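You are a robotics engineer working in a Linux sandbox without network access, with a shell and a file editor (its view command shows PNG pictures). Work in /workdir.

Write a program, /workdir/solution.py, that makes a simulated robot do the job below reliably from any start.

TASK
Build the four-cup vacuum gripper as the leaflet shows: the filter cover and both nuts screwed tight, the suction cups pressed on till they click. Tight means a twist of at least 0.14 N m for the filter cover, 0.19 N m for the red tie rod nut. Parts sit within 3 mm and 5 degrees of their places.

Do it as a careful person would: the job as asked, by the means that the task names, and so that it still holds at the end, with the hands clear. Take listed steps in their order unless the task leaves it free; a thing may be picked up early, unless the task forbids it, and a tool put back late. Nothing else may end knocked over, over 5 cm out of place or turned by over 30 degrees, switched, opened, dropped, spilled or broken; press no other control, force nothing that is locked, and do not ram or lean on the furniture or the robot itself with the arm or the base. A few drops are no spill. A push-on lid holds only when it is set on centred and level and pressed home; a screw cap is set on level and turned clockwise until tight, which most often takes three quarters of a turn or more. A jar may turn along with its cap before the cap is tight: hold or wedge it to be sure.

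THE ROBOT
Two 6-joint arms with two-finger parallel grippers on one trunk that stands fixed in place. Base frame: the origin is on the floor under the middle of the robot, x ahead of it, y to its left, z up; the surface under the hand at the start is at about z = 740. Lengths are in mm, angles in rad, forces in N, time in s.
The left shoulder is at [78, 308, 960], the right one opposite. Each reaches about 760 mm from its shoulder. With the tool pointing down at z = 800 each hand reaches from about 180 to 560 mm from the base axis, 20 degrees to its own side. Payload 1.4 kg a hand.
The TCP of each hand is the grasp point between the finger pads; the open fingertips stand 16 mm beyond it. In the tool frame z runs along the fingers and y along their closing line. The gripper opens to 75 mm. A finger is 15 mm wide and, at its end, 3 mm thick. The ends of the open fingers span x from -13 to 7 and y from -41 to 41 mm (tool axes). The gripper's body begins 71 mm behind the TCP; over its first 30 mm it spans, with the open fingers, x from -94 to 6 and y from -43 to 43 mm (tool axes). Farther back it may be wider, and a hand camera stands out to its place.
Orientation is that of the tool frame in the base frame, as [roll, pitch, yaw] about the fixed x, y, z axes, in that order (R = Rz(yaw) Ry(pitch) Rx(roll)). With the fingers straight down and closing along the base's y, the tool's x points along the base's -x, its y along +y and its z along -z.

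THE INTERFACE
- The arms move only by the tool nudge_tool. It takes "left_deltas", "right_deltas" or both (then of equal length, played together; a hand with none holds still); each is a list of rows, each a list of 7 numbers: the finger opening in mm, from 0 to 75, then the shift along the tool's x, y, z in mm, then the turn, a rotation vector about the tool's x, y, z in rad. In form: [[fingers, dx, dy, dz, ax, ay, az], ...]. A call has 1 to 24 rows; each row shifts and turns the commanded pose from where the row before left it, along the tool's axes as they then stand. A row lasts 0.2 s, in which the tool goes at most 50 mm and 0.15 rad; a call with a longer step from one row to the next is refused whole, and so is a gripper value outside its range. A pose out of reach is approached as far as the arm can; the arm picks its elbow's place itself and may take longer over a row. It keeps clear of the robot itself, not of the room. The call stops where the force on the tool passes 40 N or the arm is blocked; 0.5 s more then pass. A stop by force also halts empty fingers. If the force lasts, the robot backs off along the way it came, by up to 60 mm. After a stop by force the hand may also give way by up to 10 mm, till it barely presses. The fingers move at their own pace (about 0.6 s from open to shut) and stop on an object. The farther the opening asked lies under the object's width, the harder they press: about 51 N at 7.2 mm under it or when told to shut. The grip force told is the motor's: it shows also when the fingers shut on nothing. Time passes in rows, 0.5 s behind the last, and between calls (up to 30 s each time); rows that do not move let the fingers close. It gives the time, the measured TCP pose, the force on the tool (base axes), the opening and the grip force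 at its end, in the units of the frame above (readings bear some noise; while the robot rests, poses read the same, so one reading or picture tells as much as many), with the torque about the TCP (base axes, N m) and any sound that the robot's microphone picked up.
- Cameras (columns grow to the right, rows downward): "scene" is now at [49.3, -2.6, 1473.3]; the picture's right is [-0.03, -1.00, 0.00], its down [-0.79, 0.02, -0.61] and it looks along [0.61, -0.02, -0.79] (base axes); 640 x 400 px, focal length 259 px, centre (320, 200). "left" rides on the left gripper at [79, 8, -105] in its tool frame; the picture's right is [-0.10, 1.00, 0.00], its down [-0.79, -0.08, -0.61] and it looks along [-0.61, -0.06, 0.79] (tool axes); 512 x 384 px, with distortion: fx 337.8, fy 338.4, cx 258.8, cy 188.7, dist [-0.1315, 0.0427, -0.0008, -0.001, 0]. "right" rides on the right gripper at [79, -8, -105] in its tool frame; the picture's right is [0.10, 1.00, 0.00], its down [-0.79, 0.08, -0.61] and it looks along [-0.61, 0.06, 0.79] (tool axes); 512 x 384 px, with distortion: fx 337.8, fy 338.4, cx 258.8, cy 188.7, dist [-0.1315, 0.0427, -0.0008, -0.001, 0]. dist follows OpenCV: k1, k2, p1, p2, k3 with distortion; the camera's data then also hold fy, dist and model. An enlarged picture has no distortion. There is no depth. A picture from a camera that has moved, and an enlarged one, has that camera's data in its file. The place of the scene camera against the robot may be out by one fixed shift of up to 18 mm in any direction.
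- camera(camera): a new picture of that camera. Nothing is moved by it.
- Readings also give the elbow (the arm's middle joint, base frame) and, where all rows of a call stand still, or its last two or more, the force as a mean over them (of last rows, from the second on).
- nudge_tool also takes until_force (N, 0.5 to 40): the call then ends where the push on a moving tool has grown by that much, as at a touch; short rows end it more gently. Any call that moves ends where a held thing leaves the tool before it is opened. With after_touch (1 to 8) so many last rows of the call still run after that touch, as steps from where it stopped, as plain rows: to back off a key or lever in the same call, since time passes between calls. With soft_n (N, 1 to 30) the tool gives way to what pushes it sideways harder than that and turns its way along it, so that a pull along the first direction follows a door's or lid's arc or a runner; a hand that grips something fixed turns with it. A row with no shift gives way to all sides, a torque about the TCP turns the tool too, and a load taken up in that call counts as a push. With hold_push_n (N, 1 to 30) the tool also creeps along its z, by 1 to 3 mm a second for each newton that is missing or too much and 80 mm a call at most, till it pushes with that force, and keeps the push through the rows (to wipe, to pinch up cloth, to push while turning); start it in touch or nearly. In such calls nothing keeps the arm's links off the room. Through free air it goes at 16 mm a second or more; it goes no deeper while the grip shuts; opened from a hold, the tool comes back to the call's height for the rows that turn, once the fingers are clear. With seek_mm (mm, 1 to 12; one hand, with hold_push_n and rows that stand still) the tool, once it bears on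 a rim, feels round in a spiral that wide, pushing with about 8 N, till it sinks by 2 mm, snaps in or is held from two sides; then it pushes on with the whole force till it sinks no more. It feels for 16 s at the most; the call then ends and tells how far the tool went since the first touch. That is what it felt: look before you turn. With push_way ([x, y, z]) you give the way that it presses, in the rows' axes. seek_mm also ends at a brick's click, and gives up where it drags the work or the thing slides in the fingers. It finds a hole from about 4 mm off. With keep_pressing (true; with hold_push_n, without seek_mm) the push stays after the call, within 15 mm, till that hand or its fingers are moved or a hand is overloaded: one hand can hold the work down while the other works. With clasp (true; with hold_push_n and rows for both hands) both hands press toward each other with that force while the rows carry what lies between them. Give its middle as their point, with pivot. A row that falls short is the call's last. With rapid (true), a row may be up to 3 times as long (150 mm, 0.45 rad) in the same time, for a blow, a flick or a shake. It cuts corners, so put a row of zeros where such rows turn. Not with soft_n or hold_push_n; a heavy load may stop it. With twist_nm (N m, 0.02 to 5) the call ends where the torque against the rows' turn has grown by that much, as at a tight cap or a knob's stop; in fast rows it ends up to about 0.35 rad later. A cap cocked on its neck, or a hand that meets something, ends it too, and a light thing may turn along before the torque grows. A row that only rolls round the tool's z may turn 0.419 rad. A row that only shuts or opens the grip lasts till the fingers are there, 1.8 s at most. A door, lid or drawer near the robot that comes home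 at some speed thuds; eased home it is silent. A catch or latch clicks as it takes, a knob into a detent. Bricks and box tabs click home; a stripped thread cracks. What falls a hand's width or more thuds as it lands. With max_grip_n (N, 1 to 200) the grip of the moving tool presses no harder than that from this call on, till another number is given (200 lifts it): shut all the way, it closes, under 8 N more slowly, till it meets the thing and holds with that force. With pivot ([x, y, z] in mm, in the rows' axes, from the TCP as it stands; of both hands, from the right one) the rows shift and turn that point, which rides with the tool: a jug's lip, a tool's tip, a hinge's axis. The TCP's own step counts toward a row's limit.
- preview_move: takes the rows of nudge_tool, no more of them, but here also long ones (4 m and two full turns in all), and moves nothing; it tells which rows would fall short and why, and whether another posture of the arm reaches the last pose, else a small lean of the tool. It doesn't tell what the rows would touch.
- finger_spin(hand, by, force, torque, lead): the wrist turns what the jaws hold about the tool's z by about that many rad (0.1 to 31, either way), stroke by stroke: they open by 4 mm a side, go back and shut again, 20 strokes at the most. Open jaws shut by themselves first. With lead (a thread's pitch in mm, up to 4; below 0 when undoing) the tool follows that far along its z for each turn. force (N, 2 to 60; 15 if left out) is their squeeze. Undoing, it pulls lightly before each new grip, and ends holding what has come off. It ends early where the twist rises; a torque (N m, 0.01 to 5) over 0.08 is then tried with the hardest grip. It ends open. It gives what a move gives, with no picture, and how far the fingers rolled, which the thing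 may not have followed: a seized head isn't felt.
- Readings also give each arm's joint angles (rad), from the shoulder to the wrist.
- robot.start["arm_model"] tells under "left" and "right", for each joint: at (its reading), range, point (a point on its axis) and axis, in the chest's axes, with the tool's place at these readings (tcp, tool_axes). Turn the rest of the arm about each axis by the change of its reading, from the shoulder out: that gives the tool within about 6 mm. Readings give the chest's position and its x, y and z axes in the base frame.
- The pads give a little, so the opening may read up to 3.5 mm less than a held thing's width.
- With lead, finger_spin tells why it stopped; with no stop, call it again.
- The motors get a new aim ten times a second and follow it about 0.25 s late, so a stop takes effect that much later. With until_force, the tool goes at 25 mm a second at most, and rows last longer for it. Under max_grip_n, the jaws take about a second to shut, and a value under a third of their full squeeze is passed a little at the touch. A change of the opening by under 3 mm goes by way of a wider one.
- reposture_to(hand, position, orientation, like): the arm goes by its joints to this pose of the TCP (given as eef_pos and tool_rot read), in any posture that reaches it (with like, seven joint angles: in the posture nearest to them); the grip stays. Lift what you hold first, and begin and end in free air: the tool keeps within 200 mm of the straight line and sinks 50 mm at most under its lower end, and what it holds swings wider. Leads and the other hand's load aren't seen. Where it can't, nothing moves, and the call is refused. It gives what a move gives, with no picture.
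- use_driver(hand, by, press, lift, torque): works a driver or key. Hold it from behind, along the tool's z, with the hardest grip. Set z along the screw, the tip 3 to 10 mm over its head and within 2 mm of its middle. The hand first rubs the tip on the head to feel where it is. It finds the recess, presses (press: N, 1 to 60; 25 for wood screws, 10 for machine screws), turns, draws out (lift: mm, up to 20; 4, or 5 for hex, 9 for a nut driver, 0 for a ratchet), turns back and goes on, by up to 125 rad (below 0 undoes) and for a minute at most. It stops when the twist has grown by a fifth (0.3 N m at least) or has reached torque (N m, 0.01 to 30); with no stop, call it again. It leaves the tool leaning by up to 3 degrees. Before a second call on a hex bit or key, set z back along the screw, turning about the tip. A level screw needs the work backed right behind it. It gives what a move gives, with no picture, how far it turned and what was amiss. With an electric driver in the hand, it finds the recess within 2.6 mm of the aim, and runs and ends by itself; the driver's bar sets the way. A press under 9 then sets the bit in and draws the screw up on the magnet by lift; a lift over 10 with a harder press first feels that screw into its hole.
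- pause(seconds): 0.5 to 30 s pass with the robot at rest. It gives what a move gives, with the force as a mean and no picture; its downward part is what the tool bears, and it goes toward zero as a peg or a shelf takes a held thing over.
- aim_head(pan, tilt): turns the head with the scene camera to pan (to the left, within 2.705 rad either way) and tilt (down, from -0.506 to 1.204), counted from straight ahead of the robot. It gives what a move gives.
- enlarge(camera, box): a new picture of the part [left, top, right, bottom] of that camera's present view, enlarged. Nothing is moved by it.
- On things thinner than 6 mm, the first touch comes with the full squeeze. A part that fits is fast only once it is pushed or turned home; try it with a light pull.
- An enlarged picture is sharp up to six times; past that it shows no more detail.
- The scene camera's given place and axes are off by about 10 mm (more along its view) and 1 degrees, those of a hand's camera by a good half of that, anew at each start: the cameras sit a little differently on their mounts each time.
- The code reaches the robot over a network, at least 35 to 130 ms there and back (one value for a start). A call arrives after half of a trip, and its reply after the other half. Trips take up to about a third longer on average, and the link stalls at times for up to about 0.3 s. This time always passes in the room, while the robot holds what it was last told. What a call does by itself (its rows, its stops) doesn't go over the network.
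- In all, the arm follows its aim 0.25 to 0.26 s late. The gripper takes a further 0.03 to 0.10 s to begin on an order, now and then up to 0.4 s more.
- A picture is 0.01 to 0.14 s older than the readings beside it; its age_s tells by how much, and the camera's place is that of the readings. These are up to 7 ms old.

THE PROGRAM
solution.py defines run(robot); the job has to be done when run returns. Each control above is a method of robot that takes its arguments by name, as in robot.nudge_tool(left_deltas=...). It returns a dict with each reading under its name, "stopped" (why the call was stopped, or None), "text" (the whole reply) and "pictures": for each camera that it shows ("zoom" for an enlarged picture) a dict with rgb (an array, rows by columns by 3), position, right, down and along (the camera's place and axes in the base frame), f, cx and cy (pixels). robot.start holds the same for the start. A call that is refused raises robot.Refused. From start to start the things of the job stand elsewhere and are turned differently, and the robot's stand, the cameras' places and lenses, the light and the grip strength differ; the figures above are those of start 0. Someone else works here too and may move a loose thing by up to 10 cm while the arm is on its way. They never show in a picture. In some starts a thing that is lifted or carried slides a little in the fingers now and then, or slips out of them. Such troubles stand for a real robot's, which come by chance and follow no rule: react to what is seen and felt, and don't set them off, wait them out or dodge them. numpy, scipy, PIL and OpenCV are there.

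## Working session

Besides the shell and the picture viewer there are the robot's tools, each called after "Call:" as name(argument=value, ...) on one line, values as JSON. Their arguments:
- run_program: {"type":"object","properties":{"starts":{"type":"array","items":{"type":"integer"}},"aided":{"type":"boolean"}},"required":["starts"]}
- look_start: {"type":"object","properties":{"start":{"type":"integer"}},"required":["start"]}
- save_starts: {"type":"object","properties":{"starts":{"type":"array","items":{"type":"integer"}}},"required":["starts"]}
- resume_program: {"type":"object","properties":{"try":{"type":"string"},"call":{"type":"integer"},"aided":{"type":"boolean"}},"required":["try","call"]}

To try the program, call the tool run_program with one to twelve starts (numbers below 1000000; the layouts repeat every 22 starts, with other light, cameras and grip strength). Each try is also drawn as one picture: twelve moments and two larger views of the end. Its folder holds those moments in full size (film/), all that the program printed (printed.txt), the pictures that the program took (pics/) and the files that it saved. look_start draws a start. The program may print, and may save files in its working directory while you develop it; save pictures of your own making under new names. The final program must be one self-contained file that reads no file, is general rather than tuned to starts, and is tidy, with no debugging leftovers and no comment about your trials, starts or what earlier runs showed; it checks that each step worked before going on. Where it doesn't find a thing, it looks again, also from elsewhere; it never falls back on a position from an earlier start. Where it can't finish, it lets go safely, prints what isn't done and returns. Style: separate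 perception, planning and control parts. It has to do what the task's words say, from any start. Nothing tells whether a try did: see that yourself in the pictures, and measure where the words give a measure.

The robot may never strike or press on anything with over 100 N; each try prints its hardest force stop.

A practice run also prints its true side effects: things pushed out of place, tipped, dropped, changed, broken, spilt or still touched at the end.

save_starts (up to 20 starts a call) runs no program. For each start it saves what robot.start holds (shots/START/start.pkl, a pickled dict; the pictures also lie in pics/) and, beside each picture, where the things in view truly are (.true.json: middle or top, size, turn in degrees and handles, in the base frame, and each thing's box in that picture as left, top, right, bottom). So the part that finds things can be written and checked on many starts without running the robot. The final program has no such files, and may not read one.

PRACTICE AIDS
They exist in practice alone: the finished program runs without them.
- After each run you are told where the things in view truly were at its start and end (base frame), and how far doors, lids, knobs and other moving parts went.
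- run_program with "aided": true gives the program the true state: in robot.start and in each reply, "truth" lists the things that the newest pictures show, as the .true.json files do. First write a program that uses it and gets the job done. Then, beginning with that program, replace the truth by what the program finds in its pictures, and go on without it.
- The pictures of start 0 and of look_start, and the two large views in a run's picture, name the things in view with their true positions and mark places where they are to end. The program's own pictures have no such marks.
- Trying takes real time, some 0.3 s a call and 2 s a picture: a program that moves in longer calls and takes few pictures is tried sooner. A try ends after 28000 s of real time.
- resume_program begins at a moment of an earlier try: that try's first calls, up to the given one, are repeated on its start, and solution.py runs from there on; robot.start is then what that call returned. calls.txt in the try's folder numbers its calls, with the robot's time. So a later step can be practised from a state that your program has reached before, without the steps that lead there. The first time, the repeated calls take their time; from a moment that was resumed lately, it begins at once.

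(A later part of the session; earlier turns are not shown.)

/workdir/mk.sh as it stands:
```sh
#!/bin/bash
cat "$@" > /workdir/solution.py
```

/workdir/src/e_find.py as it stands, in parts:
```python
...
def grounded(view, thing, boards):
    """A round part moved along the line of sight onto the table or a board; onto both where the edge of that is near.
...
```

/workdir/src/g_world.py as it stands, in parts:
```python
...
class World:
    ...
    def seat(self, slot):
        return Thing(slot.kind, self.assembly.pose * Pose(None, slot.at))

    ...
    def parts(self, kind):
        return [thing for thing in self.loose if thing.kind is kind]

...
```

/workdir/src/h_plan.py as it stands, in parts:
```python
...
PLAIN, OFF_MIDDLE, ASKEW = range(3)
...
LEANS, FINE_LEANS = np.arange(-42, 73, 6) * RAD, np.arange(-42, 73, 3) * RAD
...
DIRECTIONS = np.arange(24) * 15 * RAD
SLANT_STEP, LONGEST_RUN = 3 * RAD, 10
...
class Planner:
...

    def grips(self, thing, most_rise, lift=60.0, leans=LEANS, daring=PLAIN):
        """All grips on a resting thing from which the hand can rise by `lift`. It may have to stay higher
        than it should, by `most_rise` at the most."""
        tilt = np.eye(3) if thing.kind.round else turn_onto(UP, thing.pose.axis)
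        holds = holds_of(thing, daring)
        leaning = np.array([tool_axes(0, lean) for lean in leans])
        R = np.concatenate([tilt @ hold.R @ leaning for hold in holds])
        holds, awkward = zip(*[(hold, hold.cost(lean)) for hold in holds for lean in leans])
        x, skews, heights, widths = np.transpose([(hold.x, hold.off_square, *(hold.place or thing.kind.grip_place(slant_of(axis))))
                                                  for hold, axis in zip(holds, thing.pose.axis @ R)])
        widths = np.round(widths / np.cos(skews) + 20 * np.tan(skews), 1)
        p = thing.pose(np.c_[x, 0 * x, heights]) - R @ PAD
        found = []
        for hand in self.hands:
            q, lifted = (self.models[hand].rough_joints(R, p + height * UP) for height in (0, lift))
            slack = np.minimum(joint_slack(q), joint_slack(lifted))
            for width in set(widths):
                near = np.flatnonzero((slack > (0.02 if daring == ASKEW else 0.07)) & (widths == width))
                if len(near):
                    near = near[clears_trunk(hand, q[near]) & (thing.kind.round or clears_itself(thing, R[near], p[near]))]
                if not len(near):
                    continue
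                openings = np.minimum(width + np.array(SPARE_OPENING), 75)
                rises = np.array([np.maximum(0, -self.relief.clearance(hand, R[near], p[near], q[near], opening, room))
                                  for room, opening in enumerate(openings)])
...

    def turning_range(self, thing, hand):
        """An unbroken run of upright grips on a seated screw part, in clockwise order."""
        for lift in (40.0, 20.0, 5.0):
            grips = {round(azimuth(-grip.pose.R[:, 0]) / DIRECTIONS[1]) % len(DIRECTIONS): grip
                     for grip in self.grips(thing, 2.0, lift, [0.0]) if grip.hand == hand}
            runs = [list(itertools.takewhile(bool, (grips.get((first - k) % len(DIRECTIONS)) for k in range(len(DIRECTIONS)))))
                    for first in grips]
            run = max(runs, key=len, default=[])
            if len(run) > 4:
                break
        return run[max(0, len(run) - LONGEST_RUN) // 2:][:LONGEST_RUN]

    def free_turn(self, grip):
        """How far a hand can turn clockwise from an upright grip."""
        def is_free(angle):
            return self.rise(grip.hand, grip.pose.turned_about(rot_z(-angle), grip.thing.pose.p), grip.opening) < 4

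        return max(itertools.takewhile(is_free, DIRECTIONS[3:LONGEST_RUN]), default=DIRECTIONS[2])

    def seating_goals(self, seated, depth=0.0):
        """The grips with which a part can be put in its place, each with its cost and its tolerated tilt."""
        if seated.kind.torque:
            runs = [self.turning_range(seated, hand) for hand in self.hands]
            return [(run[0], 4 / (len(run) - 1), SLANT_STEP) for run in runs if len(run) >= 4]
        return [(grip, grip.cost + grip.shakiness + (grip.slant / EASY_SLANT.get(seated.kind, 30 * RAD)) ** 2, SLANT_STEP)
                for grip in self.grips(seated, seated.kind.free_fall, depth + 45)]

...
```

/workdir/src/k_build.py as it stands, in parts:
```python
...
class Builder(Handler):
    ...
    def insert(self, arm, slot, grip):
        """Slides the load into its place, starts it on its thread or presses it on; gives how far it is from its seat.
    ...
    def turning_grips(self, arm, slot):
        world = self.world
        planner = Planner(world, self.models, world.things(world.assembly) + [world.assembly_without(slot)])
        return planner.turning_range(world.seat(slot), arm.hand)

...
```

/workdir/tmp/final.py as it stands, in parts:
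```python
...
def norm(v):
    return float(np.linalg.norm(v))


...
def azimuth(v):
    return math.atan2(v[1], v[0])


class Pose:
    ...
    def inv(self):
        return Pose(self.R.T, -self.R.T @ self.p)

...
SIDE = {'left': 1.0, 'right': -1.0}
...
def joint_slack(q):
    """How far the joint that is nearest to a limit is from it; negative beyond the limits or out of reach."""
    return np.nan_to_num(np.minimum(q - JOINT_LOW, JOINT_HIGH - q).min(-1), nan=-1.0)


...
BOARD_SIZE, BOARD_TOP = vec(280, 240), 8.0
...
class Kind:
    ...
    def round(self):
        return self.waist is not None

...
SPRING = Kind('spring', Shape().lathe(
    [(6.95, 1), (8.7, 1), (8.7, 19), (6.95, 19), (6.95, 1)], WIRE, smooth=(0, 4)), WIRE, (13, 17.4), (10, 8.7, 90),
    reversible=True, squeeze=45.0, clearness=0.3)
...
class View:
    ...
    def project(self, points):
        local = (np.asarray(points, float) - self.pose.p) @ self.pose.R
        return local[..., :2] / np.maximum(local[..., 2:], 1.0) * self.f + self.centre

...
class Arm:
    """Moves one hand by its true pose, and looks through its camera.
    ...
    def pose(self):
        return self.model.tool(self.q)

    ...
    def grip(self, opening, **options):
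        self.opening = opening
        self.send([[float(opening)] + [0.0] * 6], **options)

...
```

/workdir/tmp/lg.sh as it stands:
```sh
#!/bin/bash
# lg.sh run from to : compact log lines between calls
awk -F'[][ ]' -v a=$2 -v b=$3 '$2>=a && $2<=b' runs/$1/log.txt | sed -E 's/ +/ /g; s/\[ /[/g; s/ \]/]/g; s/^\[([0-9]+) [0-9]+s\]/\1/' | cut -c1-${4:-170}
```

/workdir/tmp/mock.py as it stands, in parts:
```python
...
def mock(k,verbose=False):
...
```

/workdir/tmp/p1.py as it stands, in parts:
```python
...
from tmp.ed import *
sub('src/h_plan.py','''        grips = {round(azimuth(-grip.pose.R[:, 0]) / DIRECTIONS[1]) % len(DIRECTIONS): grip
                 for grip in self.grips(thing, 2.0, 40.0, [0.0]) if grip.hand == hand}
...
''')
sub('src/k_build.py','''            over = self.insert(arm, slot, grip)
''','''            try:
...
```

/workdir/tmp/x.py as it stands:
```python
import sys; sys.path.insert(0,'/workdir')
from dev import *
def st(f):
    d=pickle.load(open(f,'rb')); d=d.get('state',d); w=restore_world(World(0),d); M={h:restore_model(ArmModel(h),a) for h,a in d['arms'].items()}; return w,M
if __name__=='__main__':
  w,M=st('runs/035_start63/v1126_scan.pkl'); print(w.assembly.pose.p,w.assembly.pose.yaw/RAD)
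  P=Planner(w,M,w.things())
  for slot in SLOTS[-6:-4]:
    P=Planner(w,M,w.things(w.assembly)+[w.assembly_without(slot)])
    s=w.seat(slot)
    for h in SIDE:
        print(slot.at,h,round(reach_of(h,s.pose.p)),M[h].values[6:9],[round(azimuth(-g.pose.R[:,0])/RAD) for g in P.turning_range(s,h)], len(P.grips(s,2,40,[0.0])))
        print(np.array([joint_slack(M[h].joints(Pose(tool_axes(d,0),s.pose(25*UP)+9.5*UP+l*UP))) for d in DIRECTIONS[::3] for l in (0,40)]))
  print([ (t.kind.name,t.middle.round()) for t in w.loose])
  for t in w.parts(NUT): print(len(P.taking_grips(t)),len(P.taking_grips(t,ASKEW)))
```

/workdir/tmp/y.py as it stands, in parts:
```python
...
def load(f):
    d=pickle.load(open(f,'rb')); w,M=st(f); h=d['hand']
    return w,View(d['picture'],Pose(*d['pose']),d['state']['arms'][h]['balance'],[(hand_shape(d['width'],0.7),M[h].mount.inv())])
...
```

```bash
cd /workdir && tmp/lg.sh 035_start68 480 660 140 | grep -E "PLAN|sight|SETB|VERIFY" | head -30; cat > tmp/z.py <<'EOF'
import sys; sys.path.insert(0,'/workdir')
from tmp.y import *
for f in ('v0504','v0550'):
    w,view=load(f'runs/035_start68/{f}_sight.pkl')
    t=min(w.parts(SPRING),key=lambda t:norm(view.project(t.middle)-view.size/2))
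    print(t.middle,[ (BOARD_SIZE/2-np.abs(b.pose.inv()(t.middle)[:2])).round(1) for b in w.boards])
    for g in grounded(view,t,w.boards): print('  ',g.middle,[ (BOARD_SIZE/2-np.abs(b.pose.inv()(g.middle)[:2])).round(1) for b in w.boards])
EOF
./py tmp/z.py; ls runs/035_start68/v0[45]*sight.pkl
```

```text
501 VERIFY spring -0.3 0.8 TRUE[-16.2 -0.2 -0.7] tilt0 yaw125.0
501 PLAN spring [594.19 -275.83 758.] r dir0 lean18 sl18 op34 > r dir30 lean18 sl18 op34 0.8 final
504 sight spring 0.56 0.31 [8.19 -0.06 -8.] [0. -0.1 -0.] TRUE[-27.4 -0.1 8.] tilt0 yaw162.0
529 VERIFY spring 0.1 0.25 TRUE[-35. -8.3 -0.9] tilt90 yaw115.0
536 SETBACK the spring has not stayed in its place
547 PLAN spring [644.94 -56.99 750.] r dir15 lean42 sl42 op34 > r dir60 lean42 sl42 op34 1.5 stop
550 sight spring 0.54 0.43 [-0.78 -0.99 -0.01] [0.1 0.1 0.] TRUE[-17.2 -0. 0.] tilt0 yaw-88.0
569 sight spring 0.55 0.61 [2.33 4.41 -0.] [-0.7 -0.2 0.] TRUE[-15.4 -1.6 0.] tilt0 yaw-44.0
569 PLAN spring [313.4 170.61 750.] l dir30 lean0 sl0 op34 > l dir45 lean0 sl0 op34 0.0 final
574 sight spring 0.54 0.41 [-1.23 -2.12 -0.01] [-0.1 -0. -0.] TRUE[-14.2 0.5 0.] tilt0 yaw-44.0
598 VERIFY spring -0.1 0.7 TRUE[-15. 0.4 -0.] tilt0 yaw-29.0
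598 PLAN spring [335.28 -392.41 748.69] r dir-91 lean-30 sl59 op34 > r dir60 lean54 sl54 op34 1.9 stop
602 sight spring 0.66 0.32 [-0.07 4.86 -0.53] [1.9 -0. 0.] TRUE[-18.2 -3.5 0.5] tilt90 yaw178.0
621 sight spring 0.56 0.53 [-1.38 0.88 0.03] [-0.4 -0.4 -0.] TRUE[-15.6 -1.2 -0.] tilt0 yaw46.0
621 PLAN spring [308.62 166.24 750.02] l dir30 lean0 sl0 op34 > l dir15 lean0 sl0 op34 0.0 final
625 sight spring 0.54 0.4 [-1.87 -1.57 0.] [-0.2 0.4 -0.5] TRUE[-13.8 0.3 -0.] tilt0 yaw46.0
650 VERIFY spring 0.5 0.67 TRUE[-14.9 0.5 0.3] tilt0 yaw31.0
[ 594.19 -275.83  758.  ] [array([  -5.3, -517.2]), array([11.4, 98.6])]
   [ 594.19 -275.83  758.  ] [array([  -5.3, -517.2]), array([11.4, 98.6])]
[644.94 -56.99 750.  ] [array([ -51.9, -297.6]), array([-40.6, -77.1])]
   [644.94 -56.99 750.  ] [array([ -51.9, -297.6]), array([-40.6, -77.1])]
runs/035_start68/v0417_sight.pkl
runs/035_start68/v0420_sight.pkl
runs/035_start68/v0450_sight.pkl
runs/035_start68/v0476_sight.pkl
runs/035_start68/v0504_sight.pkl
runs/035_start68/v0550_sight.pkl
runs/035_start68/v0569_sight.pkl
runs/035_start68/v0574_sight.pkl
```

```bash
cd /workdir && (./py tmp/mock.py 21 0 1 2 3 4 5 6 7 8 9 > tmp/m1.txt 2>&1 & ./py tmp/mock.py 10 11 12 13 14 15 16 17 18 19 20 > tmp/m2.txt 2>&1; wait); cat tmp/m1.txt tmp/m2.txt | sed -E 's/SITE[^|]*\|?//' | cut -c1-170
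```

```text
21 left 0 sim 1000 cpu 20 legs 28 maxcost 6.2 | 
0 left 0 sim 949 cpu 22 legs 27 maxcost 2.4 |  SETBACK a pose is out of reach
1 left 0 sim 1043 cpu 26 legs 29 maxcost 4.1 | 
2 left 0 sim 985 cpu 26 legs 29 maxcost 2.2 | 
3 left 0 sim 927 cpu 20 legs 26 maxcost 2.3 | 
4 left 0 sim 1025 cpu 27 legs 30 maxcost 5.4 | 
5 left 0 sim 921 cpu 21 legs 25 maxcost 1.8 | 
6 left 0 sim 909 cpu 19 legs 25 maxcost 3.1 | 
7 left 0 sim 963 cpu 21 legs 27 maxcost 2.3 | 
8 left 0 sim 1007 cpu 23 legs 29 maxcost 3.6 | 
9 left 0 sim 1037 cpu 28 legs 30 maxcost 3.5 | 
10 left 0 sim 884 cpu 18 legs 24 maxcost 1.0 | 
11 left 0 sim 955 cpu 24 legs 27 maxcost 2.6 | 
12 left 0 sim 1034 cpu 26 legs 29 maxcost 2.3 | 
13 left 0 sim 1000 cpu 25 legs 28 maxcost 3.8 | 
14 left 0 sim 964 cpu 25 legs 27 maxcost 3.2 | 
15 left 0 sim 1117 cpu 29 legs 32 maxcost 4.0 | 
16 left 0 sim 1078 cpu 28 legs 30 maxcost 3.5 | 
17 left 0 sim 925 cpu 18 legs 25 maxcost 2.5 | 
18 left 0 sim 946 cpu 19 legs 26 maxcost 2.7 | 
19 left 0 sim 961 cpu 21 legs 28 maxcost 2.4 | 
20 left 0 sim 1085 cpu 26 legs 31 maxcost 4.2 | 
```

```bash
cd /workdir && cat > tmp/z.py <<'EOF'
import sys; sys.path.insert(0,'/workdir')
from tmp.mock import *
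import tmp.mock as m
old=Arm.joints
def j(self,pose):
    try: return old(self,pose)
    except Setback:
        LOG.append('BAD '+str([f.name for f in traceback.extract_stack()[-7:]])+str(pose.p)); raise
Arm.joints=j
mock(0,True)
EOF
./py tmp/z.py | grep -B3 -A2 BAD | cut -c1-330
```

```text
   PLAN plunger [ 423.77 -140.82  770.25] r d0 l18 s18 o37 > r d60 l18 s18 o37 0.5 final 
   PLAN plunger [ 266.61 -410.46  770.23] r d30 l0 s0 o37 > r d90 l0 s0 o37 0.0 final 
   PLAN keeper bar [466.9  328.62 752.05] l d-4 l6 s6 o45 > l d-90 l6 s6 o45 0.2 final 
   PLAN nut [ 344.17 -277.01  763.53] r d0 l0 s0 o42 > r d0 l0 s0 o42 1.0 final | BAD ['fill_slots', 'persist', '<lambda>', 'place', 'insert', 'hover', 'j'][305.62  96.8  916.5 ] | SETBACK a pose is out of reach 
   PLAN nut [420.   -0.  755.5] l d60 l0 s0 o42 > l d30 l0 s0 o42 0.4 final 
   PLAN nut [ 279.45 -204.65  755.54] r d0 l0 s0 o42 > r d105 l0 s0 o42 0.4 final 
```

```bash
cd /workdir && cat > tmp/p2.py <<'EOF'
import sys; sys.path.insert(0,'/workdir')
from tmp.ed import *
cut('src/h_plan.py','    def turning_range','    def free_turn','''    def turning_ranges(self, thing):
        """For each hand, an unbroken run of upright grips on a seated screw part, in clockwise order. If all are short,
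        a joint may reach its limit as the hand rises."""
        count, ranges = len(DIRECTIONS), {}
        for overreach in (0.0, 0.15):
            found = self.grips(thing, 2.0, 45.0, [0.0], overreach=overreach)
            for hand in SIDE:
                grips = {round(azimuth(-grip.pose.R[:, 0]) / DIRECTIONS[1]) % count: grip for grip in found if grip.hand == hand}
                runs = [list(itertools.takewhile(bool, (grips.get((first - k) % count) for k in range(count)))) for first in grips]
                run = max(runs, key=len, default=[])
                ranges[hand] = run[max(0, len(run) - LONGEST_RUN) // 2:][:LONGEST_RUN]
            if max(map(len, ranges.values())) > 4:
                break
        return ranges

''')
sub('src/h_plan.py','''            runs = [self.turning_range(seated, hand) for hand in self.hands]
            return [(run[0], 4 / (len(run) - 1), SLANT_STEP) for run in runs if len(run) >= 4]''','''            return [(run[0], 4 / (len(run) - 1), SLANT_STEP) for run in self.turning_ranges(seated).values() if len(run) >= 4]''')
sub('src/h_plan.py','leans=LEANS, daring=PLAIN):\n        """All','leans=LEANS, daring=PLAIN, overreach=0.0):\n        """All')
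sub('src/h_plan.py','joint_slack(q), joint_slack(lifted))\n            for width','joint_slack(q), joint_slack(lifted) + overreach)\n            for width')
sub('src/h_plan.py','found = self.grips(thing, 2.0, 45.0','found = self.grips(thing, 2.0, 40.0')
sub('src/k_build.py','planner.turning_range(world.seat(slot), arm.hand)','planner.turning_ranges(world.seat(slot))[arm.hand]')
sub('tmp/x.py','P.turning_range(s,h)','P.turning_ranges(s)[h]')
EOF
./py tmp/p2.py; ./py tmp/x.py | grep -E "left|right"; (./py tmp/mock.py 0 19 21 3 > tmp/m1.txt 2>&1 & ./py tmp/mock.py 6 8 9 12 > tmp/m2.txt 2>&1; wait); cat tmp/m1.txt tmp/m2.txt | sed -E 's/SITE[^|]*\|?//' | cut -c1-170
```

```text
[-80.   0. 100.] left 366 [-22.51  14.67   3.75] [60, 45, 30, 15, 0, -15, -30, -45, -60, -75] 16
[-80.   0. 100.] right 686 [22.83 16.87 -3.29] [] 16
[ 80.   0. 100.] left 428 [-22.51  14.67   3.75] [90, 75, 60, 45, 30, 15] 6
[ 80.   0. 100.] right 575 [22.83 16.87 -3.29] [] 6
0 left 0 sim 948 cpu 20 legs 27 maxcost 2.4 | 
19 left 0 sim 961 cpu 20 legs 28 maxcost 2.4 | 
21 left 0 sim 1000 cpu 17 legs 28 maxcost 6.2 | 
3 left 0 sim 927 cpu 17 legs 26 maxcost 2.3 | 
6 left 0 sim 909 cpu 18 legs 25 maxcost 3.1 | 
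8 left 0 sim 1007 cpu 22 legs 29 maxcost 3.6 | 
9 left 0 sim 1037 cpu 26 legs 30 maxcost 3.5 | 
12 left 0 sim 1034 cpu 22 legs 29 maxcost 2.3 | 
```

```bash
cd /workdir && ./mk.sh src/*.py exp/hooks.py && python3 -m py_compile solution.py && rm -rf tmp/src_036 && cp -r src tmp/src_036 && df -h /workdir | tail -1 && du -sh runs
```

```text
/dev/vda        252G   28G   54G  35% /
27G	runs
```

Call:
run_program(starts=[66,91,72,74,97,78,104,83,84,175,85,93], aided=true)

```text
start 66: the program ran to its end; ended at 2362 s after 1395 calls; force stops 0; side effects: none; picture: runs/036_start66/film.png
truly, at the start (base frame, mm): gripper flange middle [449.0, -29.0, 796.0], turned -165.0 degrees; filter element middle [622.0, 58.0, 753.0], turned -39.0 degrees; spacer tube middle [571.0, 125.0, 762.0], turned 28.0 degrees; spacer tube middle [487.0, 123.0, 762.0], turned -123.0 degrees; carrier bar middle [525.0, 474.0, 763.0], turned -43.0 degrees; keeper bar middle [475.0, 332.0, 752.0], turned 176.0 degrees; cup plunger middle [433.0, -136.0, 770.0], turned -142.0 degrees; coil spring middle [389.0, 81.0, 750.0], turned -13.0 degrees; cup plunger middle [278.0, -405.0, 770.0], turned -85.0 degrees; coil spring middle [304.0, -65.0, 750.0], turned 106.0 degrees; cup plunger middle [297.0, -280.0, 770.0], turned 113.0 degrees; coil spring middle [338.0, -439.0, 758.0], turned 68.0 degrees; cup plunger middle [477.0, -484.0, 770.0], turned 157.0 degrees; filter cover middle [292.0, 153.0, 752.0], turned -176.0 degrees; red tie rod nut middle [290.0, -200.0, 755.0], turned -68.0 degrees; red tie rod nut middle [355.0, -272.0, 763.0], turned 15.0 degrees
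truly, at the end (base frame, mm): gripper flange middle [314.0, 29.0, 796.0], turned 75.0 degrees; filter element middle [315.0, 28.0, 773.0], turned 105.0 degrees; spacer tube middle [294.0, -49.0, 774.0], turned -85.0 degrees; spacer tube middle [335.0, 106.0, 774.0], turned 20.0 degrees; carrier bar middle [315.0, 29.0, 814.0], turned -105.0 degrees; keeper bar middle [314.0, 28.0, 836.0], turned 75.0 degrees; coil spring middle [285.0, -87.0, 816.0], turned 147.0 degrees; cup plunger middle [284.0, -87.0, 823.0], turned -168.0 degrees; cup plunger middle [325.0, 67.0, 823.0], turned -122.0 degrees; filter cover middle [314.0, 29.0, 780.0], turned -100.0 degrees; red tie rod nut middle [294.0, -49.0, 855.0], turned 17.0 degrees; red tie rod nut middle [335.0, 106.0, 855.0], turned -10.0 degrees; suction cup middle [345.0, 145.0, 858.0], turned 166.0 degrees; suction cup middle [325.0, 67.0, 858.0], turned 169.0 degrees; suction cup middle [284.0, -87.0, 858.0], turned 159.0 degrees; suction cup middle [304.0, -10.0, 858.0], turned 116.0 degrees
The vacuum gripper is built.

start 91: the program ran to its end; ended at 1285 s after 879 calls; force stops 0; side effects: none; picture: runs/036_start91/film.png
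truly, at the start (base frame, mm): gripper flange middle [547.0, 50.0, 796.0], turned -90.0 degrees; filter element middle [447.0, 548.0, 753.0], turned 22.0 degrees; spacer tube middle [696.0, 62.0, 762.0], turned -7.0 degrees; spacer tube middle [540.0, 561.0, 762.0], turned 101.0 degrees; carrier bar middle [500.0, 439.0, 766.0], turned -1.0 degrees; keeper bar middle [404.0, 266.0, 752.0], turned 66.0 degrees; coil spring middle [457.0, -88.0, 750.0], turned 137.0 degrees; cup plunger middle [629.0, 69.0, 770.0], turned -28.0 degrees; coil spring middle [298.0, -92.0, 750.0], turned 137.0 degrees; cup plunger middle [646.0, -50.0, 770.0], turned -52.0 degrees; coil spring middle [432.0, -178.0, 758.0], turned -169.0 degrees; cup plunger middle [413.0, -249.0, 778.0], turned 145.0 degrees; coil spring middle [364.0, -325.0, 758.0], turned -141.0 degrees; cup plunger middle [527.0, -384.0, 770.0], turned -2.0 degrees; filter cover middle [515.0, 189.0, 752.0], turned 41.0 degrees; red tie rod nut middle [373.0, -38.0, 755.0], turned 166.0 degrees
truly, at the end (base frame, mm): gripper flange middle [547.0, 50.0, 796.0], turned -90.0 degrees; filter element middle [447.0, 548.0, 753.0], turned 22.0 degrees; spacer tube middle [696.0, 62.0, 762.0], turned -7.0 degrees; spacer tube middle [540.0, 561.0, 762.0], turned 101.0 degrees; carrier bar middle [500.0, 439.0, 766.0], turned -1.0 degrees; keeper bar middle [404.0, 266.0, 752.0], turned 66.0 degrees; coil spring middle [457.0, -88.0, 750.0], turned 137.0 degrees; cup plunger middle [629.0, 69.0, 770.0], turned -28.0 degrees; coil spring middle [298.0, -92.0, 750.0], turned 137.0 degrees; cup plunger middle [646.0, -50.0, 770.0], turned -52.0 degrees; coil spring middle [432.0, -178.0, 758.0], turned -169.0 degrees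; cup plunger middle [413.0, -249.0, 778.0], turned 145.0 degrees; coil spring middle [364.0, -325.0, 758.0], turned -141.0 degrees; cup plunger middle [527.0, -384.0, 770.0], turned -2.0 degrees; filter cover middle [515.0, 189.0, 752.0], turned 41.0 degrees; red tie rod nut middle [373.0, -38.0, 755.0], turned 166.0 degrees
Setback: the green board has been moved.
Setback: the green board has been moved.
Setback: the green board has been moved.
Setback: the green board has been moved.
Setback: the green board has been moved.
Setback: the green board has been moved.
Setback: the green board has been moved.
This step has failed too often.
Not done: filter element, filter cover, spacer, spacer, carrier bar, spring, spring, spring, spring, plunger, plunger, plunger, plunger, keeper bar, nut, nut, suction cup, suction cup, suction cup, suction cup.

start 72: the program ran to its end; ended at 2364 s after 1396 calls; force stops 0; side effects: none; picture: runs/036_start72/film.png
truly, at the start (base frame, mm): gripper flange middle [454.0, 159.0, 796.0], turned -88.0 degrees; filter element middle [515.0, 493.0, 761.0], turned -154.0 degrees; spacer tube middle [447.0, 535.0, 770.0], turned -16.0 degrees; spacer tube middle [499.0, 570.0, 770.0], turned -92.0 degrees; carrier bar middle [457.0, 674.0, 758.0], turned -160.0 degrees; keeper bar middle [335.0, 419.0, 752.0], turned 85.0 degrees; coil spring middle [302.0, 229.0, 750.0], turned 27.0 degrees; cup plunger middle [303.0, 12.0, 770.0], turned -106.0 degrees; coil spring middle [529.0, -171.0, 758.0], turned 64.0 degrees; cup plunger middle [352.0, 161.0, 770.0], turned -44.0 degrees; coil spring middle [534.0, -291.0, 749.0], turned 0.0 degrees; cup plunger middle [384.0, -133.0, 778.0], turned -37.0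 degrees; coil spring middle [650.0, -279.0, 750.0], turned -99.0 degrees; cup plunger middle [482.0, -360.0, 770.0], turned -35.0 degrees; filter cover middle [574.0, 219.0, 752.0], turned 31.0 degrees; red tie rod nut middle [428.0, -75.0, 763.0], turned 33.0 degrees
truly, at the end (base frame, mm): gripper flange middle [437.0, 188.0, 796.0], turned 69.0 degrees; filter element middle [438.0, 188.0, 773.0], turned 83.0 degrees; spacer tube middle [409.0, 113.0, 774.0], turned -45.0 degrees; spacer tube middle [467.0, 263.0, 774.0], turned -122.0 degrees; carrier bar middle [437.0, 188.0, 814.0], turned -111.0 degrees; keeper bar middle [438.0, 188.0, 836.0], turned 69.0 degrees; coil spring middle [423.0, 151.0, 816.0], turned 57.0 degrees; cup plunger middle [451.0, 225.0, 823.0], turned 150.0 degrees; coil spring middle [452.0, 225.0, 816.0], turned -9.0 degrees; cup plunger middle [423.0, 150.0, 823.0], turned -74.0 degrees; filter cover middle [437.0, 188.0, 780.0], turned 163.0 degrees; red tie rod nut middle [467.0, 262.0, 855.0], turned 3.0 degrees; red tie rod nut middle [408.0, 113.0, 855.0], turned 37.0 degrees; suction cup middle [394.0, 76.0, 858.0], turned -61.0 degrees; suction cup middle [481.0, 299.0, 858.0], turned -167.0 degrees; suction cup middle [423.0, 150.0, 858.0], turned 122.0 degrees
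The vacuum gripper is built.

start 74: the program ran to its end; ended at 2555 s after 1439 calls; force stops 0; side effects: none; picture: runs/036_start74/film.png
truly, at the start (base frame, mm): gripper flange middle [479.0, 87.0, 796.0], turned -101.0 degrees; filter element middle [669.0, 332.0, 753.0], turned -24.0 degrees; spacer tube middle [638.0, 277.0, 762.0], turned 133.0 degrees; spacer tube middle [405.0, 237.0, 762.0], turned 16.0 degrees; carrier bar middle [387.0, 536.0, 765.0], turned 164.0 degrees; keeper bar middle [620.0, 393.0, 750.0], turned 2.0 degrees; coil spring middle [585.0, 216.0, 750.0], turned -173.0 degrees; coil spring middle [644.0, 25.0, 750.0], turned 135.0 degrees; cup plunger middle [366.0, -44.0, 770.0], turned -178.0 degrees; coil spring middle [563.0, -191.0, 758.0], turned 64.0 degrees; cup plunger middle [517.0, -94.0, 778.0], turned 137.0 degrees; coil spring middle [283.0, -173.0, 749.0], turned -86.0 degrees; cup plunger middle [517.0, -392.0, 770.0], turned -168.0 degrees; filter cover middle [519.0, 330.0, 760.0], turned -90.0 degrees; red tie rod nut middle [394.0, -399.0, 755.0], turned 163.0 degrees; red tie rod nut middle [466.0, -415.0, 755.0], turned -3.0 degrees
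truly, at the end (base frame, mm): gripper flange middle [320.0, 40.0, 796.0], turned -109.0 degrees; filter element middle [320.0, 39.0, 773.0], turned -120.0 degrees; spacer tube middle [346.0, 115.0, 774.0], turned 116.0 degrees; spacer tube middle [295.0, -37.0, 774.0], turned -46.0 degrees; carrier bar middle [320.0, 40.0, 814.0], turned 71.0 degrees; keeper bar middle [320.0, 40.0, 836.0], turned -108.0 degrees; coil spring middle [282.0, -75.0, 816.0], turned -151.0 degrees; filter cover middle [320.0, 40.0, 780.0], turned -23.0 degrees; red tie rod nut middle [345.0, 115.0, 855.0], turned 73.0 degrees; red tie rod nut middle [294.0, -36.0, 855.0], turned 84.0 degrees; suction cup middle [333.0, 78.0, 858.0], turned -38.0 degrees; suction cup middle [282.0, -74.0, 858.0], turned 153.0 degrees; suction cup middle [358.0, 153.0, 858.0], turned -52.0 degrees; suction cup middle [307.0, 2.0, 858.0], turned 139.0 degrees; parts board middle [447.0, 405.0, 751.0], turned -90.0 degrees
The vacuum gripper is built.

start 97: the program ran to its end; ended at 2495 s after 1517 calls; force stops 0; side effects: none; picture: runs/036_start97/film.png
truly, at the start (base frame, mm): gripper flange middle [473.0, 41.0, 796.0], turned 20.0 degrees; filter element middle [390.0, 274.0, 761.0], turned -81.0 degrees; spacer tube middle [470.0, 532.0, 762.0], turned 76.0 degrees; spacer tube middle [679.0, 71.0, 762.0], turned 51.0 degrees; carrier bar middle [460.0, 398.0, 766.0], turned -3.0 degrees; keeper bar middle [648.0, 260.0, 744.0], turned -88.0 degrees; coil spring middle [685.0, -268.0, 750.0], turned 15.0 degrees; cup plunger middle [376.0, -171.0, 778.0], turned -44.0 degrees; coil spring middle [320.0, -225.0, 750.0], turned -33.0 degrees; cup plunger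 middle [635.0, -245.0, 778.0], turned -157.0 degrees; coil spring middle [343.0, -375.0, 750.0], turned -56.0 degrees; cup plunger middle [383.0, -94.0, 770.0], turned -171.0 degrees; coil spring middle [612.0, -85.0, 750.0], turned 94.0 degrees; cup plunger middle [410.0, -261.0, 778.0], turned 61.0 degrees; filter cover middle [414.0, 161.0, 752.0], turned 93.0 degrees; red tie rod nut middle [327.0, 5.0, 755.0], turned -122.0 degrees
truly, at the end (base frame, mm): gripper flange middle [366.0, 49.0, 796.0], turned -114.0 degrees; filter element middle [367.0, 49.0, 773.0], turned -85.0 degrees; spacer tube middle [398.0, 122.0, 774.0], turned 19.0 degrees; spacer tube middle [334.0, -24.0, 774.0], turned 99.0 degrees; carrier bar middle [366.0, 48.0, 814.0], turned 66.0 degrees; keeper bar middle [366.0, 49.0, 836.0], turned -114.0 degrees; coil spring middle [318.0, -61.0, 816.0], turned -49.0 degrees; cup plunger middle [317.0, -61.0, 823.0], turned -114.0 degrees; cup plunger middle [382.0, 85.0, 823.0], turned -9.0 degrees; filter cover middle [366.0, 49.0, 780.0], turned 89.0 degrees; red tie rod nut middle [399.0, 122.0, 855.0], turned 12.0 degrees; red tie rod nut middle [334.0, -24.0, 855.0], turned -177.0 degrees; suction cup middle [414.0, 158.0, 858.0], turned -139.0 degrees; suction cup middle [382.0, 85.0, 858.0], turned -159.0 degrees; suction cup middle [317.0, -62.0, 858.0], turned 23.0 degrees; suction cup middle [349.0, 12.0, 858.0], turned 14.0 degrees
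Setback: the arm was stopped on its way: stopped in row 24 (right hand): the held thing left the tool; the commanded pose is now the measured one.
The vacuum gripper is built.

start 78: the program ran to its end; ended at 2486 s after 1478 calls; force stops 0; side effects: none; picture: runs/036_start78/film.png
truly, at the start (base frame, mm): gripper flange middle [546.0, 159.0, 796.0], turned -49.0 degrees; filter element middle [661.0, 365.0, 753.0], turned -68.0 degrees; spacer tube middle [464.0, 369.0, 770.0], turned 109.0 degrees; carrier bar middle [478.0, 632.0, 758.0], turned -146.0 degrees; keeper bar middle [500.0, 410.0, 752.0], turned 0.0 degrees; coil spring middle [435.0, -57.0, 750.0], turned 84.0 degrees; cup plunger middle [548.0, -399.0, 770.0], turned 129.0 degrees; coil spring middle [550.0, -293.0, 758.0], turned -76.0 degrees; cup plunger middle [427.0, -193.0, 778.0], turned 101.0 degrees; coil spring middle [442.0, -6.0, 750.0], turned -11.0 degrees; cup plunger middle [651.0, -15.0, 770.0], turned 3.0 degrees; coil spring middle [593.0, 21.0, 750.0], turned 116.0 degrees; cup plunger middle [405.0, -286.0, 778.0], turned 76.0 degrees; filter cover middle [592.0, 320.0, 760.0], turned -162.0 degrees; red tie rod nut middle [362.0, -181.0, 763.0], turned 85.0 degrees; red tie rod nut middle [581.0, -25.0, 755.0], turned -95.0 degrees
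truly, at the end (base frame, mm): gripper flange middle [363.0, 146.0, 796.0], turned -120.0 degrees; filter element middle [362.0, 147.0, 773.0], turned -92.0 degrees; spacer tube middle [403.0, 215.0, 774.0], turned -15.0 degrees; carrier bar middle [362.0, 146.0, 814.0], turned -120.0 degrees; keeper bar middle [362.0, 146.0, 836.0], turned -120.0 degrees; coil spring middle [342.0, 112.0, 816.0], turned -98.0 degrees; coil spring middle [383.0, 181.0, 816.0], turned 165.0 degrees; filter cover middle [363.0, 146.0, 780.0], turned -52.0 degrees; red tie rod nut middle [403.0, 215.0, 855.0], turned -9.0 degrees; red tie rod nut middle [322.0, 77.0, 855.0], turned -111.0 degrees; suction cup middle [423.0, 250.0, 858.0], turned -81.0 degrees; suction cup middle [302.0, 43.0, 858.0], turned 79.0 degrees; suction cup middle [342.0, 112.0, 858.0], turned -128.0 degrees; suction cup middle [382.0, 181.0, 858.0], turned 10.0 degrees; parts board middle [497.0, 405.0, 751.0], turned -90.0 degrees
Setback: the carrier bar has slipped out of the fingers.
Setback: the arm was stopped on its way: stopped in row 1 (left hand): the held thing left the tool; the commanded pose is now the measured one.
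The vacuum gripper is built.

start 104: the program ran to its end; ended at 2794 s after 1615 calls; force stops 0; side effects: none; picture: runs/036_start104/film.png
truly, at the start (base frame, mm): gripper flange middle [420.0, 76.0, 796.0], turned 90.0 degrees; filter element middle [564.0, 254.0, 761.0], turned -23.0 degrees; spacer tube middle [629.0, 31.0, 762.0], turned -87.0 degrees; spacer tube middle [338.0, 199.0, 762.0], turned -111.0 degrees; carrier bar middle [527.0, 519.0, 764.0], turned 126.0 degrees; keeper bar middle [481.0, 384.0, 752.0], turned -12.0 degrees; cup plunger middle [290.0, -406.0, 770.0], turned -105.0 degrees; coil spring middle [482.0, -116.0, 749.0], turned -5.0 degrees; cup plunger middle [586.0, -232.0, 778.0], turned -36.0 degrees; coil spring middle [512.0, -426.0, 750.0], turned -96.0 degrees; cup plunger middle [393.0, -96.0, 750.0], turned -1.0 degrees; coil spring middle [378.0, -56.0, 750.0], turned 56.0 degrees; cup plunger middle [316.0, -31.0, 749.0], turned 28.0 degrees; filter cover middle [552.0, 97.0, 752.0], turned -152.0 degrees; red tie rod nut middle [293.0, 142.0, 755.0], turned 178.0 degrees; red tie rod nut middle [455.0, -71.0, 755.0], turned 112.0 degrees
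truly, at the end (base frame, mm): gripper flange middle [424.0, 152.0, 796.0], turned 72.0 degrees; spacer tube middle [399.0, 75.0, 774.0], turned 93.0 degrees; spacer tube middle [448.0, 228.0, 774.0], turned -125.0 degrees; carrier bar middle [423.0, 151.0, 814.0], turned 72.0 degrees; keeper bar middle [423.0, 151.0, 836.0], turned -108.0 degrees; coil spring middle [387.0, 37.0, 816.0], turned 61.0 degrees; cup plunger middle [436.0, 190.0, 823.0], turned 84.0 degrees; cup plunger middle [387.0, 37.0, 823.0], turned 115.0 degrees; coil spring middle [436.0, 189.0, 816.0], turned 10.0 degrees; cup plunger middle [459.0, 266.0, 823.0], turned -143.0 degrees; filter cover middle [424.0, 152.0, 780.0], turned -29.0 degrees; red tie rod nut middle [448.0, 228.0, 855.0], turned 162.0 degrees; red tie rod nut middle [399.0, 76.0, 855.0], turned -88.0 degrees; suction cup middle [459.0, 266.0, 858.0], turned -1.0 degrees; suction cup middle [411.0, 113.0, 858.0], turned -22.0 degrees; suction cup middle [387.0, 37.0, 858.0], turned -127.0 degrees
Setback: the arm was stopped on its way: stopped in row 7 (right hand): the held thing left the tool; the commanded pose is now the measured one.
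The vacuum gripper is built.

start 83: the program ran to its end; ended at 2445 s after 1408 calls; force stops 0; side effects: none; picture: runs/036_start83/film.png
truly, at the start (base frame, mm): gripper flange middle [455.0, -57.0, 796.0], turned -150.0 degrees; filter element middle [343.0, 472.0, 753.0], turned 94.0 degrees; spacer tube middle [338.0, 89.0, 762.0], turned -96.0 degrees; spacer tube middle [252.0, 198.0, 770.0], turned -81.0 degrees; carrier bar middle [388.0, 343.0, 766.0], turned -8.0 degrees; keeper bar middle [406.0, 256.0, 752.0], turned -2.0 degrees; coil spring middle [657.0, -271.0, 750.0], turned 165.0 degrees; cup plunger middle [305.0, 7.0, 770.0], turned -99.0 degrees; coil spring middle [260.0, -2.0, 750.0], turned 120.0 degrees; cup plunger middle [296.0, -468.0, 770.0], turned -117.0 degrees; coil spring middle [290.0, -120.0, 750.0], turned -93.0 degrees; cup plunger middle [300.0, -220.0, 778.0], turned -1.0 degrees; coil spring middle [306.0, -347.0, 758.0], turned -8.0 degrees; cup plunger middle [293.0, -399.0, 778.0], turned -159.0 degrees; filter cover middle [429.0, 71.0, 752.0], turned 86.0 degrees; red tie rod nut middle [302.0, -161.0, 755.0], turned -87.0 degrees
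truly, at the end (base frame, mm): gripper flange middle [392.0, -42.0, 796.0], turned -84.0 degrees; spacer tube middle [400.0, -122.0, 774.0], turned 29.0 degrees; spacer tube middle [384.0, 38.0, 774.0], turned 74.0 degrees; carrier bar middle [392.0, -42.0, 814.0], turned -85.0 degrees; keeper bar middle [392.0, -42.0, 836.0], turned -85.0 degrees; cup plunger middle [395.0, -82.0, 823.0], turned -78.0 degrees; coil spring middle [404.0, -162.0, 816.0], turned -50.0 degrees; coil spring middle [396.0, -82.0, 816.0], turned -103.0 degrees; cup plunger middle [403.0, -162.0, 823.0], turned 98.0 degrees; filter cover middle [392.0, -42.0, 780.0], turned 57.0 degrees; red tie rod nut middle [400.0, -122.0, 855.0], turned -110.0 degrees; red tie rod nut middle [384.0, 38.0, 855.0], turned -167.0 degrees; suction cup middle [388.0, -3.0, 858.0], turned -20.0 degrees; suction cup middle [395.0, -82.0, 858.0], turned 140.0 degrees; suction cup middle [403.0, -162.0, 858.0], turned 108.0 degrees; suction cup middle [380.0, 77.0, 858.0], turned -161.0 degrees
Setback: the spacer has slipped out of the fingers.
The vacuum gripper is built.

start 84: the program ran to its end; ended at 2325 s after 1328 calls; force stops 0; side effects: none; picture: runs/036_start84/film.png
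truly, at the start (base frame, mm): gripper flange middle [497.0, -18.0, 796.0], turned -134.0 degrees; filter element middle [267.0, 298.0, 761.0], turned 158.0 degrees; spacer tube middle [213.0, 234.0, 762.0], turned -45.0 degrees; spacer tube middle [250.0, 34.0, 762.0], turned 70.0 degrees; carrier bar middle [381.0, 507.0, 763.0], turned 126.0 degrees; keeper bar middle [497.0, 293.0, 752.0], turned -1.0 degrees; coil spring middle [573.0, -158.0, 750.0], turned 53.0 degrees; cup plunger middle [356.0, -82.0, 770.0], turned -63.0 degrees; coil spring middle [243.0, -9.0, 750.0], turned -154.0 degrees; cup plunger middle [300.0, -432.0, 770.0], turned -158.0 degrees; coil spring middle [274.0, -130.0, 750.0], turned 45.0 degrees; cup plunger middle [355.0, -401.0, 778.0], turned -140.0 degrees; coil spring middle [366.0, -470.0, 750.0], turned -78.0 degrees; cup plunger middle [269.0, -194.0, 778.0], turned -115.0 degrees; filter cover middle [346.0, 105.0, 752.0], turned 12.0 degrees; red tie rod nut middle [356.0, -347.0, 763.0], turned 82.0 degrees
truly, at the end (base frame, mm): gripper flange middle [395.0, 91.0, 796.0], turned -105.0 degrees; filter element middle [396.0, 91.0, 773.0], turned -164.0 degrees; spacer tube middle [375.0, 14.0, 774.0], turned -125.0 degrees; carrier bar middle [395.0, 91.0, 814.0], turned -105.0 degrees; keeper bar middle [395.0, 90.0, 836.0], turned -105.0 degrees; cup plunger middle [385.0, 52.0, 823.0], turned 131.0 degrees; coil spring middle [385.0, 52.0, 816.0], turned -48.0 degrees; coil spring middle [406.0, 130.0, 816.0], turned -106.0 degrees; filter cover middle [395.0, 91.0, 780.0], turned 39.0 degrees; red tie rod nut middle [375.0, 14.0, 855.0], turned 51.0 degrees; red tie rod nut middle [416.0, 168.0, 855.0],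 turned 165.0 degrees; suction cup middle [426.0, 207.0, 858.0], turned -100.0 degrees; suction cup middle [385.0, 52.0, 858.0], turned 138.0 degrees; suction cup middle [406.0, 130.0, 858.0], turned 31.0 degrees; suction cup middle [364.0, -25.0, 858.0], turned -63.0 degrees; parts board middle [390.0, 325.0, 751.0], turned -93.0 degrees
The vacuum gripper is built.

start 175: the program ran to its end; ended at 2376 s after 1453 calls; force stops 0; side effects: none; picture: runs/036_start175/film.png
truly, at the start (base frame, mm): gripper flange middle [247.0, 421.0, 796.0], turned -52.0 degrees; filter element middle [317.0, 483.0, 753.0], turned -99.0 degrees; spacer tube middle [-2.0, 736.0, 770.0], turned -80.0 degrees; spacer tube middle [50.0, 660.0, 770.0], turned 57.0 degrees; carrier bar middle [319.0, 656.0, 758.0], turned -43.0 degrees; keeper bar middle [252.0, 633.0, 751.0], turned -40.0 degrees; coil spring middle [410.0, 127.0, 758.0], turned 15.0 degrees; cup plunger middle [433.0, 177.0, 778.0], turned -111.0 degrees; coil spring middle [410.0, 484.0, 750.0], turned 139.0 degrees; cup plunger middle [523.0, 407.0, 770.0], turned 135.0 degrees; coil spring middle [505.0, 20.0, 749.0], turned -131.0 degrees; cup plunger middle [576.0, 360.0, 770.0], turned -165.0 degrees; coil spring middle [778.0, 360.0, 750.0], turned -124.0 degrees; cup plunger middle [409.0, 413.0, 770.0], turned -117.0 degrees; filter cover middle [-77.0, 614.0, 760.0], turned 84.0 degrees; red tie rod nut middle [308.0, 270.0, 755.0], turned -23.0 degrees
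truly, at the end (base frame, mm): gripper flange middle [325.0, 425.0, 796.0], turned -58.0 degrees; filter element middle [326.0, 425.0, 773.0], turned -87.0 degrees; spacer tube middle [368.0, 357.0, 774.0], turned -77.0 degrees; spacer tube middle [283.0, 493.0, 774.0], turned 57.0 degrees; carrier bar middle [325.0, 425.0, 814.0], turned -58.0 degrees; keeper bar middle [325.0, 424.0, 836.0], turned 122.0 degrees; coil spring middle [304.0, 459.0, 816.0], turned -44.0 degrees; cup plunger middle [346.0, 391.0, 823.0], turned -35.0 degrees; coil spring middle [346.0, 392.0, 816.0], turned -90.0 degrees; cup plunger middle [388.0, 323.0, 823.0], turned 75.0 degrees; coil spring middle [262.0, 527.0, 816.0], turned 4.0 degrees; cup plunger middle [262.0, 527.0, 823.0], turned -75.0 degrees; coil spring middle [389.0, 323.0, 816.0], turned -51.0 degrees; cup plunger middle [304.0, 459.0, 823.0], turned 3.0 degrees; filter cover middle [325.0, 425.0, 780.0], turned 140.0 degrees; red tie rod nut middle [283.0, 493.0, 855.0], turned 155.0 degrees
The vacuum gripper is built.

start 85: the program ran to its end; ended at 2095 s after 1324 calls; force stops 0; side effects: none; picture: runs/036_start85/film.png
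truly, at the start (base frame, mm): gripper flange middle [481.0, 108.0, 796.0], turned -82.0 degrees; filter element middle [631.0, 131.0, 753.0], turned -107.0 degrees; spacer tube middle [515.0, 286.0, 762.0], turned 163.0 degrees; spacer tube middle [447.0, 416.0, 770.0], turned 117.0 degrees; carrier bar middle [454.0, 583.0, 766.0], turned -164.0 degrees; keeper bar middle [491.0, 478.0, 752.0], turned 179.0 degrees; cup plunger middle [357.0, -77.0, 778.0], turned -3.0 degrees; coil spring middle [622.0, -303.0, 750.0], turned -44.0 degrees; cup plunger middle [308.0, -265.0, 778.0], turned -23.0 degrees; coil spring middle [333.0, 99.0, 750.0], turned 23.0 degrees; cup plunger middle [430.0, -326.0, 770.0], turned -108.0 degrees; coil spring middle [363.0, -15.0, 749.0], turned 0.0 degrees; cup plunger middle [473.0, -50.0, 778.0], turned -111.0 degrees; filter cover middle [322.0, 266.0, 752.0], turned -55.0 degrees; red tie rod nut middle [635.0, -113.0, 755.0], turned -36.0 degrees; red tie rod nut middle [378.0, 99.0, 755.0], turned 37.0 degrees
truly, at the end (base frame, mm): gripper flange middle [425.0, 207.0, 796.0], turned 97.0 degrees; filter element middle [425.0, 208.0, 773.0], turned 132.0 degrees; spacer tube middle [415.0, 287.0, 774.0], turned 161.0 degrees; spacer tube middle [436.0, 128.0, 774.0], turned 100.0 degrees; carrier bar middle [425.0, 208.0, 814.0], turned 97.0 degrees; keeper bar middle [425.0, 208.0, 836.0], turned 97.0 degrees; cup plunger middle [430.0, 168.0, 823.0], turned -3.0 degrees; coil spring middle [420.0, 248.0, 816.0], turned -89.0 degrees; coil spring middle [430.0, 168.0, 816.0], turned -129.0 degrees; coil spring middle [411.0, 327.0, 816.0], turned -157.0 degrees; cup plunger middle [410.0, 326.0, 823.0], turned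 135.0 degrees; filter cover middle [425.0, 207.0, 780.0], turned -71.0 degrees; red tie rod nut middle [409.0, 88.0, 753.0], turned 18.0 degrees; red tie rod nut middle [435.0, 128.0, 855.0], turned -129.0 degrees; suction cup middle [578.0, -66.0, 760.0], turned 179.0 degrees; suction cup middle [291.0, 179.0, 752.0], turned 41.0 degrees
Setback: the flange has slipped out of the fingers.
Setback: the arm was stopped on its way: stopped in row 7 (left hand): the held thing left the tool; the commanded pose is now the measured one.
Setback: the arm was stopped on its way: stopped in row 14 (left hand): the held thing left the tool; the commanded pose is now the measured one.
Setback: no way was found to handle the nut.
Setback: no way was found to handle the nut.
Setback: no way was found to handle the nut.
Setback: no way was found to handle the nut.
Setback: no way was found to handle the nut.
Setback: no way was found to handle the nut.
This step has failed too often.
Not done: nut, suction cup, suction cup, suction cup, suction cup.

start 93: the program ran to its end; ended at 2479 s after 1481 calls; force stops 0; side effects: none; picture: runs/036_start93/film.png
truly, at the start (base frame, mm): gripper flange middle [432.0, -19.0, 796.0], turned -89.0 degrees; filter element middle [293.0, 40.0, 753.0], turned -61.0 degrees; spacer tube middle [568.0, 66.0, 762.0], turned -19.0 degrees; spacer tube middle [267.0, -33.0, 762.0], turned 58.0 degrees; carrier bar middle [442.0, 371.0, 766.0], turned -5.0 degrees; keeper bar middle [350.0, 262.0, 752.0], turned -176.0 degrees; coil spring middle [499.0, -557.0, 750.0], turned 86.0 degrees; cup plunger middle [440.0, -349.0, 778.0], turned -173.0 degrees; coil spring middle [656.0, -362.0, 750.0], turned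 -56.0 degrees; cup plunger middle [361.0, -456.0, 778.0], turned 18.0 degrees; coil spring middle [530.0, -410.0, 758.0], turned -141.0 degrees; cup plunger middle [591.0, -122.0, 770.0], turned 58.0 degrees; coil spring middle [224.0, -428.0, 750.0], turned 102.0 degrees; cup plunger middle [632.0, -495.0, 770.0], turned 18.0 degrees; filter cover middle [326.0, 96.0, 752.0], turned 53.0 degrees; red tie rod nut middle [275.0, -291.0, 763.0], turned 77.0 degrees
truly, at the end (base frame, mm): gripper flange middle [392.0, 41.0, 796.0], turned -106.0 degrees; filter element middle [392.0, 41.0, 773.0], turned -82.0 degrees; spacer tube middle [369.0, -36.0, 774.0], turned -30.0 degrees; spacer tube middle [414.0, 117.0, 774.0], turned -88.0 degrees; carrier bar middle [391.0, 40.0, 814.0], turned -106.0 degrees; keeper bar middle [391.0, 40.0, 836.0], turned 73.0 degrees; cup plunger middle [380.0, 2.0, 823.0], turned -49.0 degrees; coil spring middle [357.0, -75.0, 816.0], turned 95.0 degrees; coil spring middle [403.0, 79.0, 816.0], turned 74.0 degrees; cup plunger middle [357.0, -75.0, 823.0], turned -163.0 degrees; cup plunger middle [425.0, 155.0, 823.0], turned 83.0 degrees; filter cover middle [392.0, 41.0, 780.0], turned -158.0 degrees; red tie rod nut middle [414.0, 117.0, 855.0], turned -129.0 degrees; red tie rod nut middle [369.0, -36.0, 855.0], turned 147.0 degrees; suction cup middle [425.0, 155.0, 858.0], turned 22.0 degrees; suction cup middle [380.0, 2.0, 858.0], turned 108.0 degrees
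Setback: the spring is not where it was.
The vacuum gripper is built.
```

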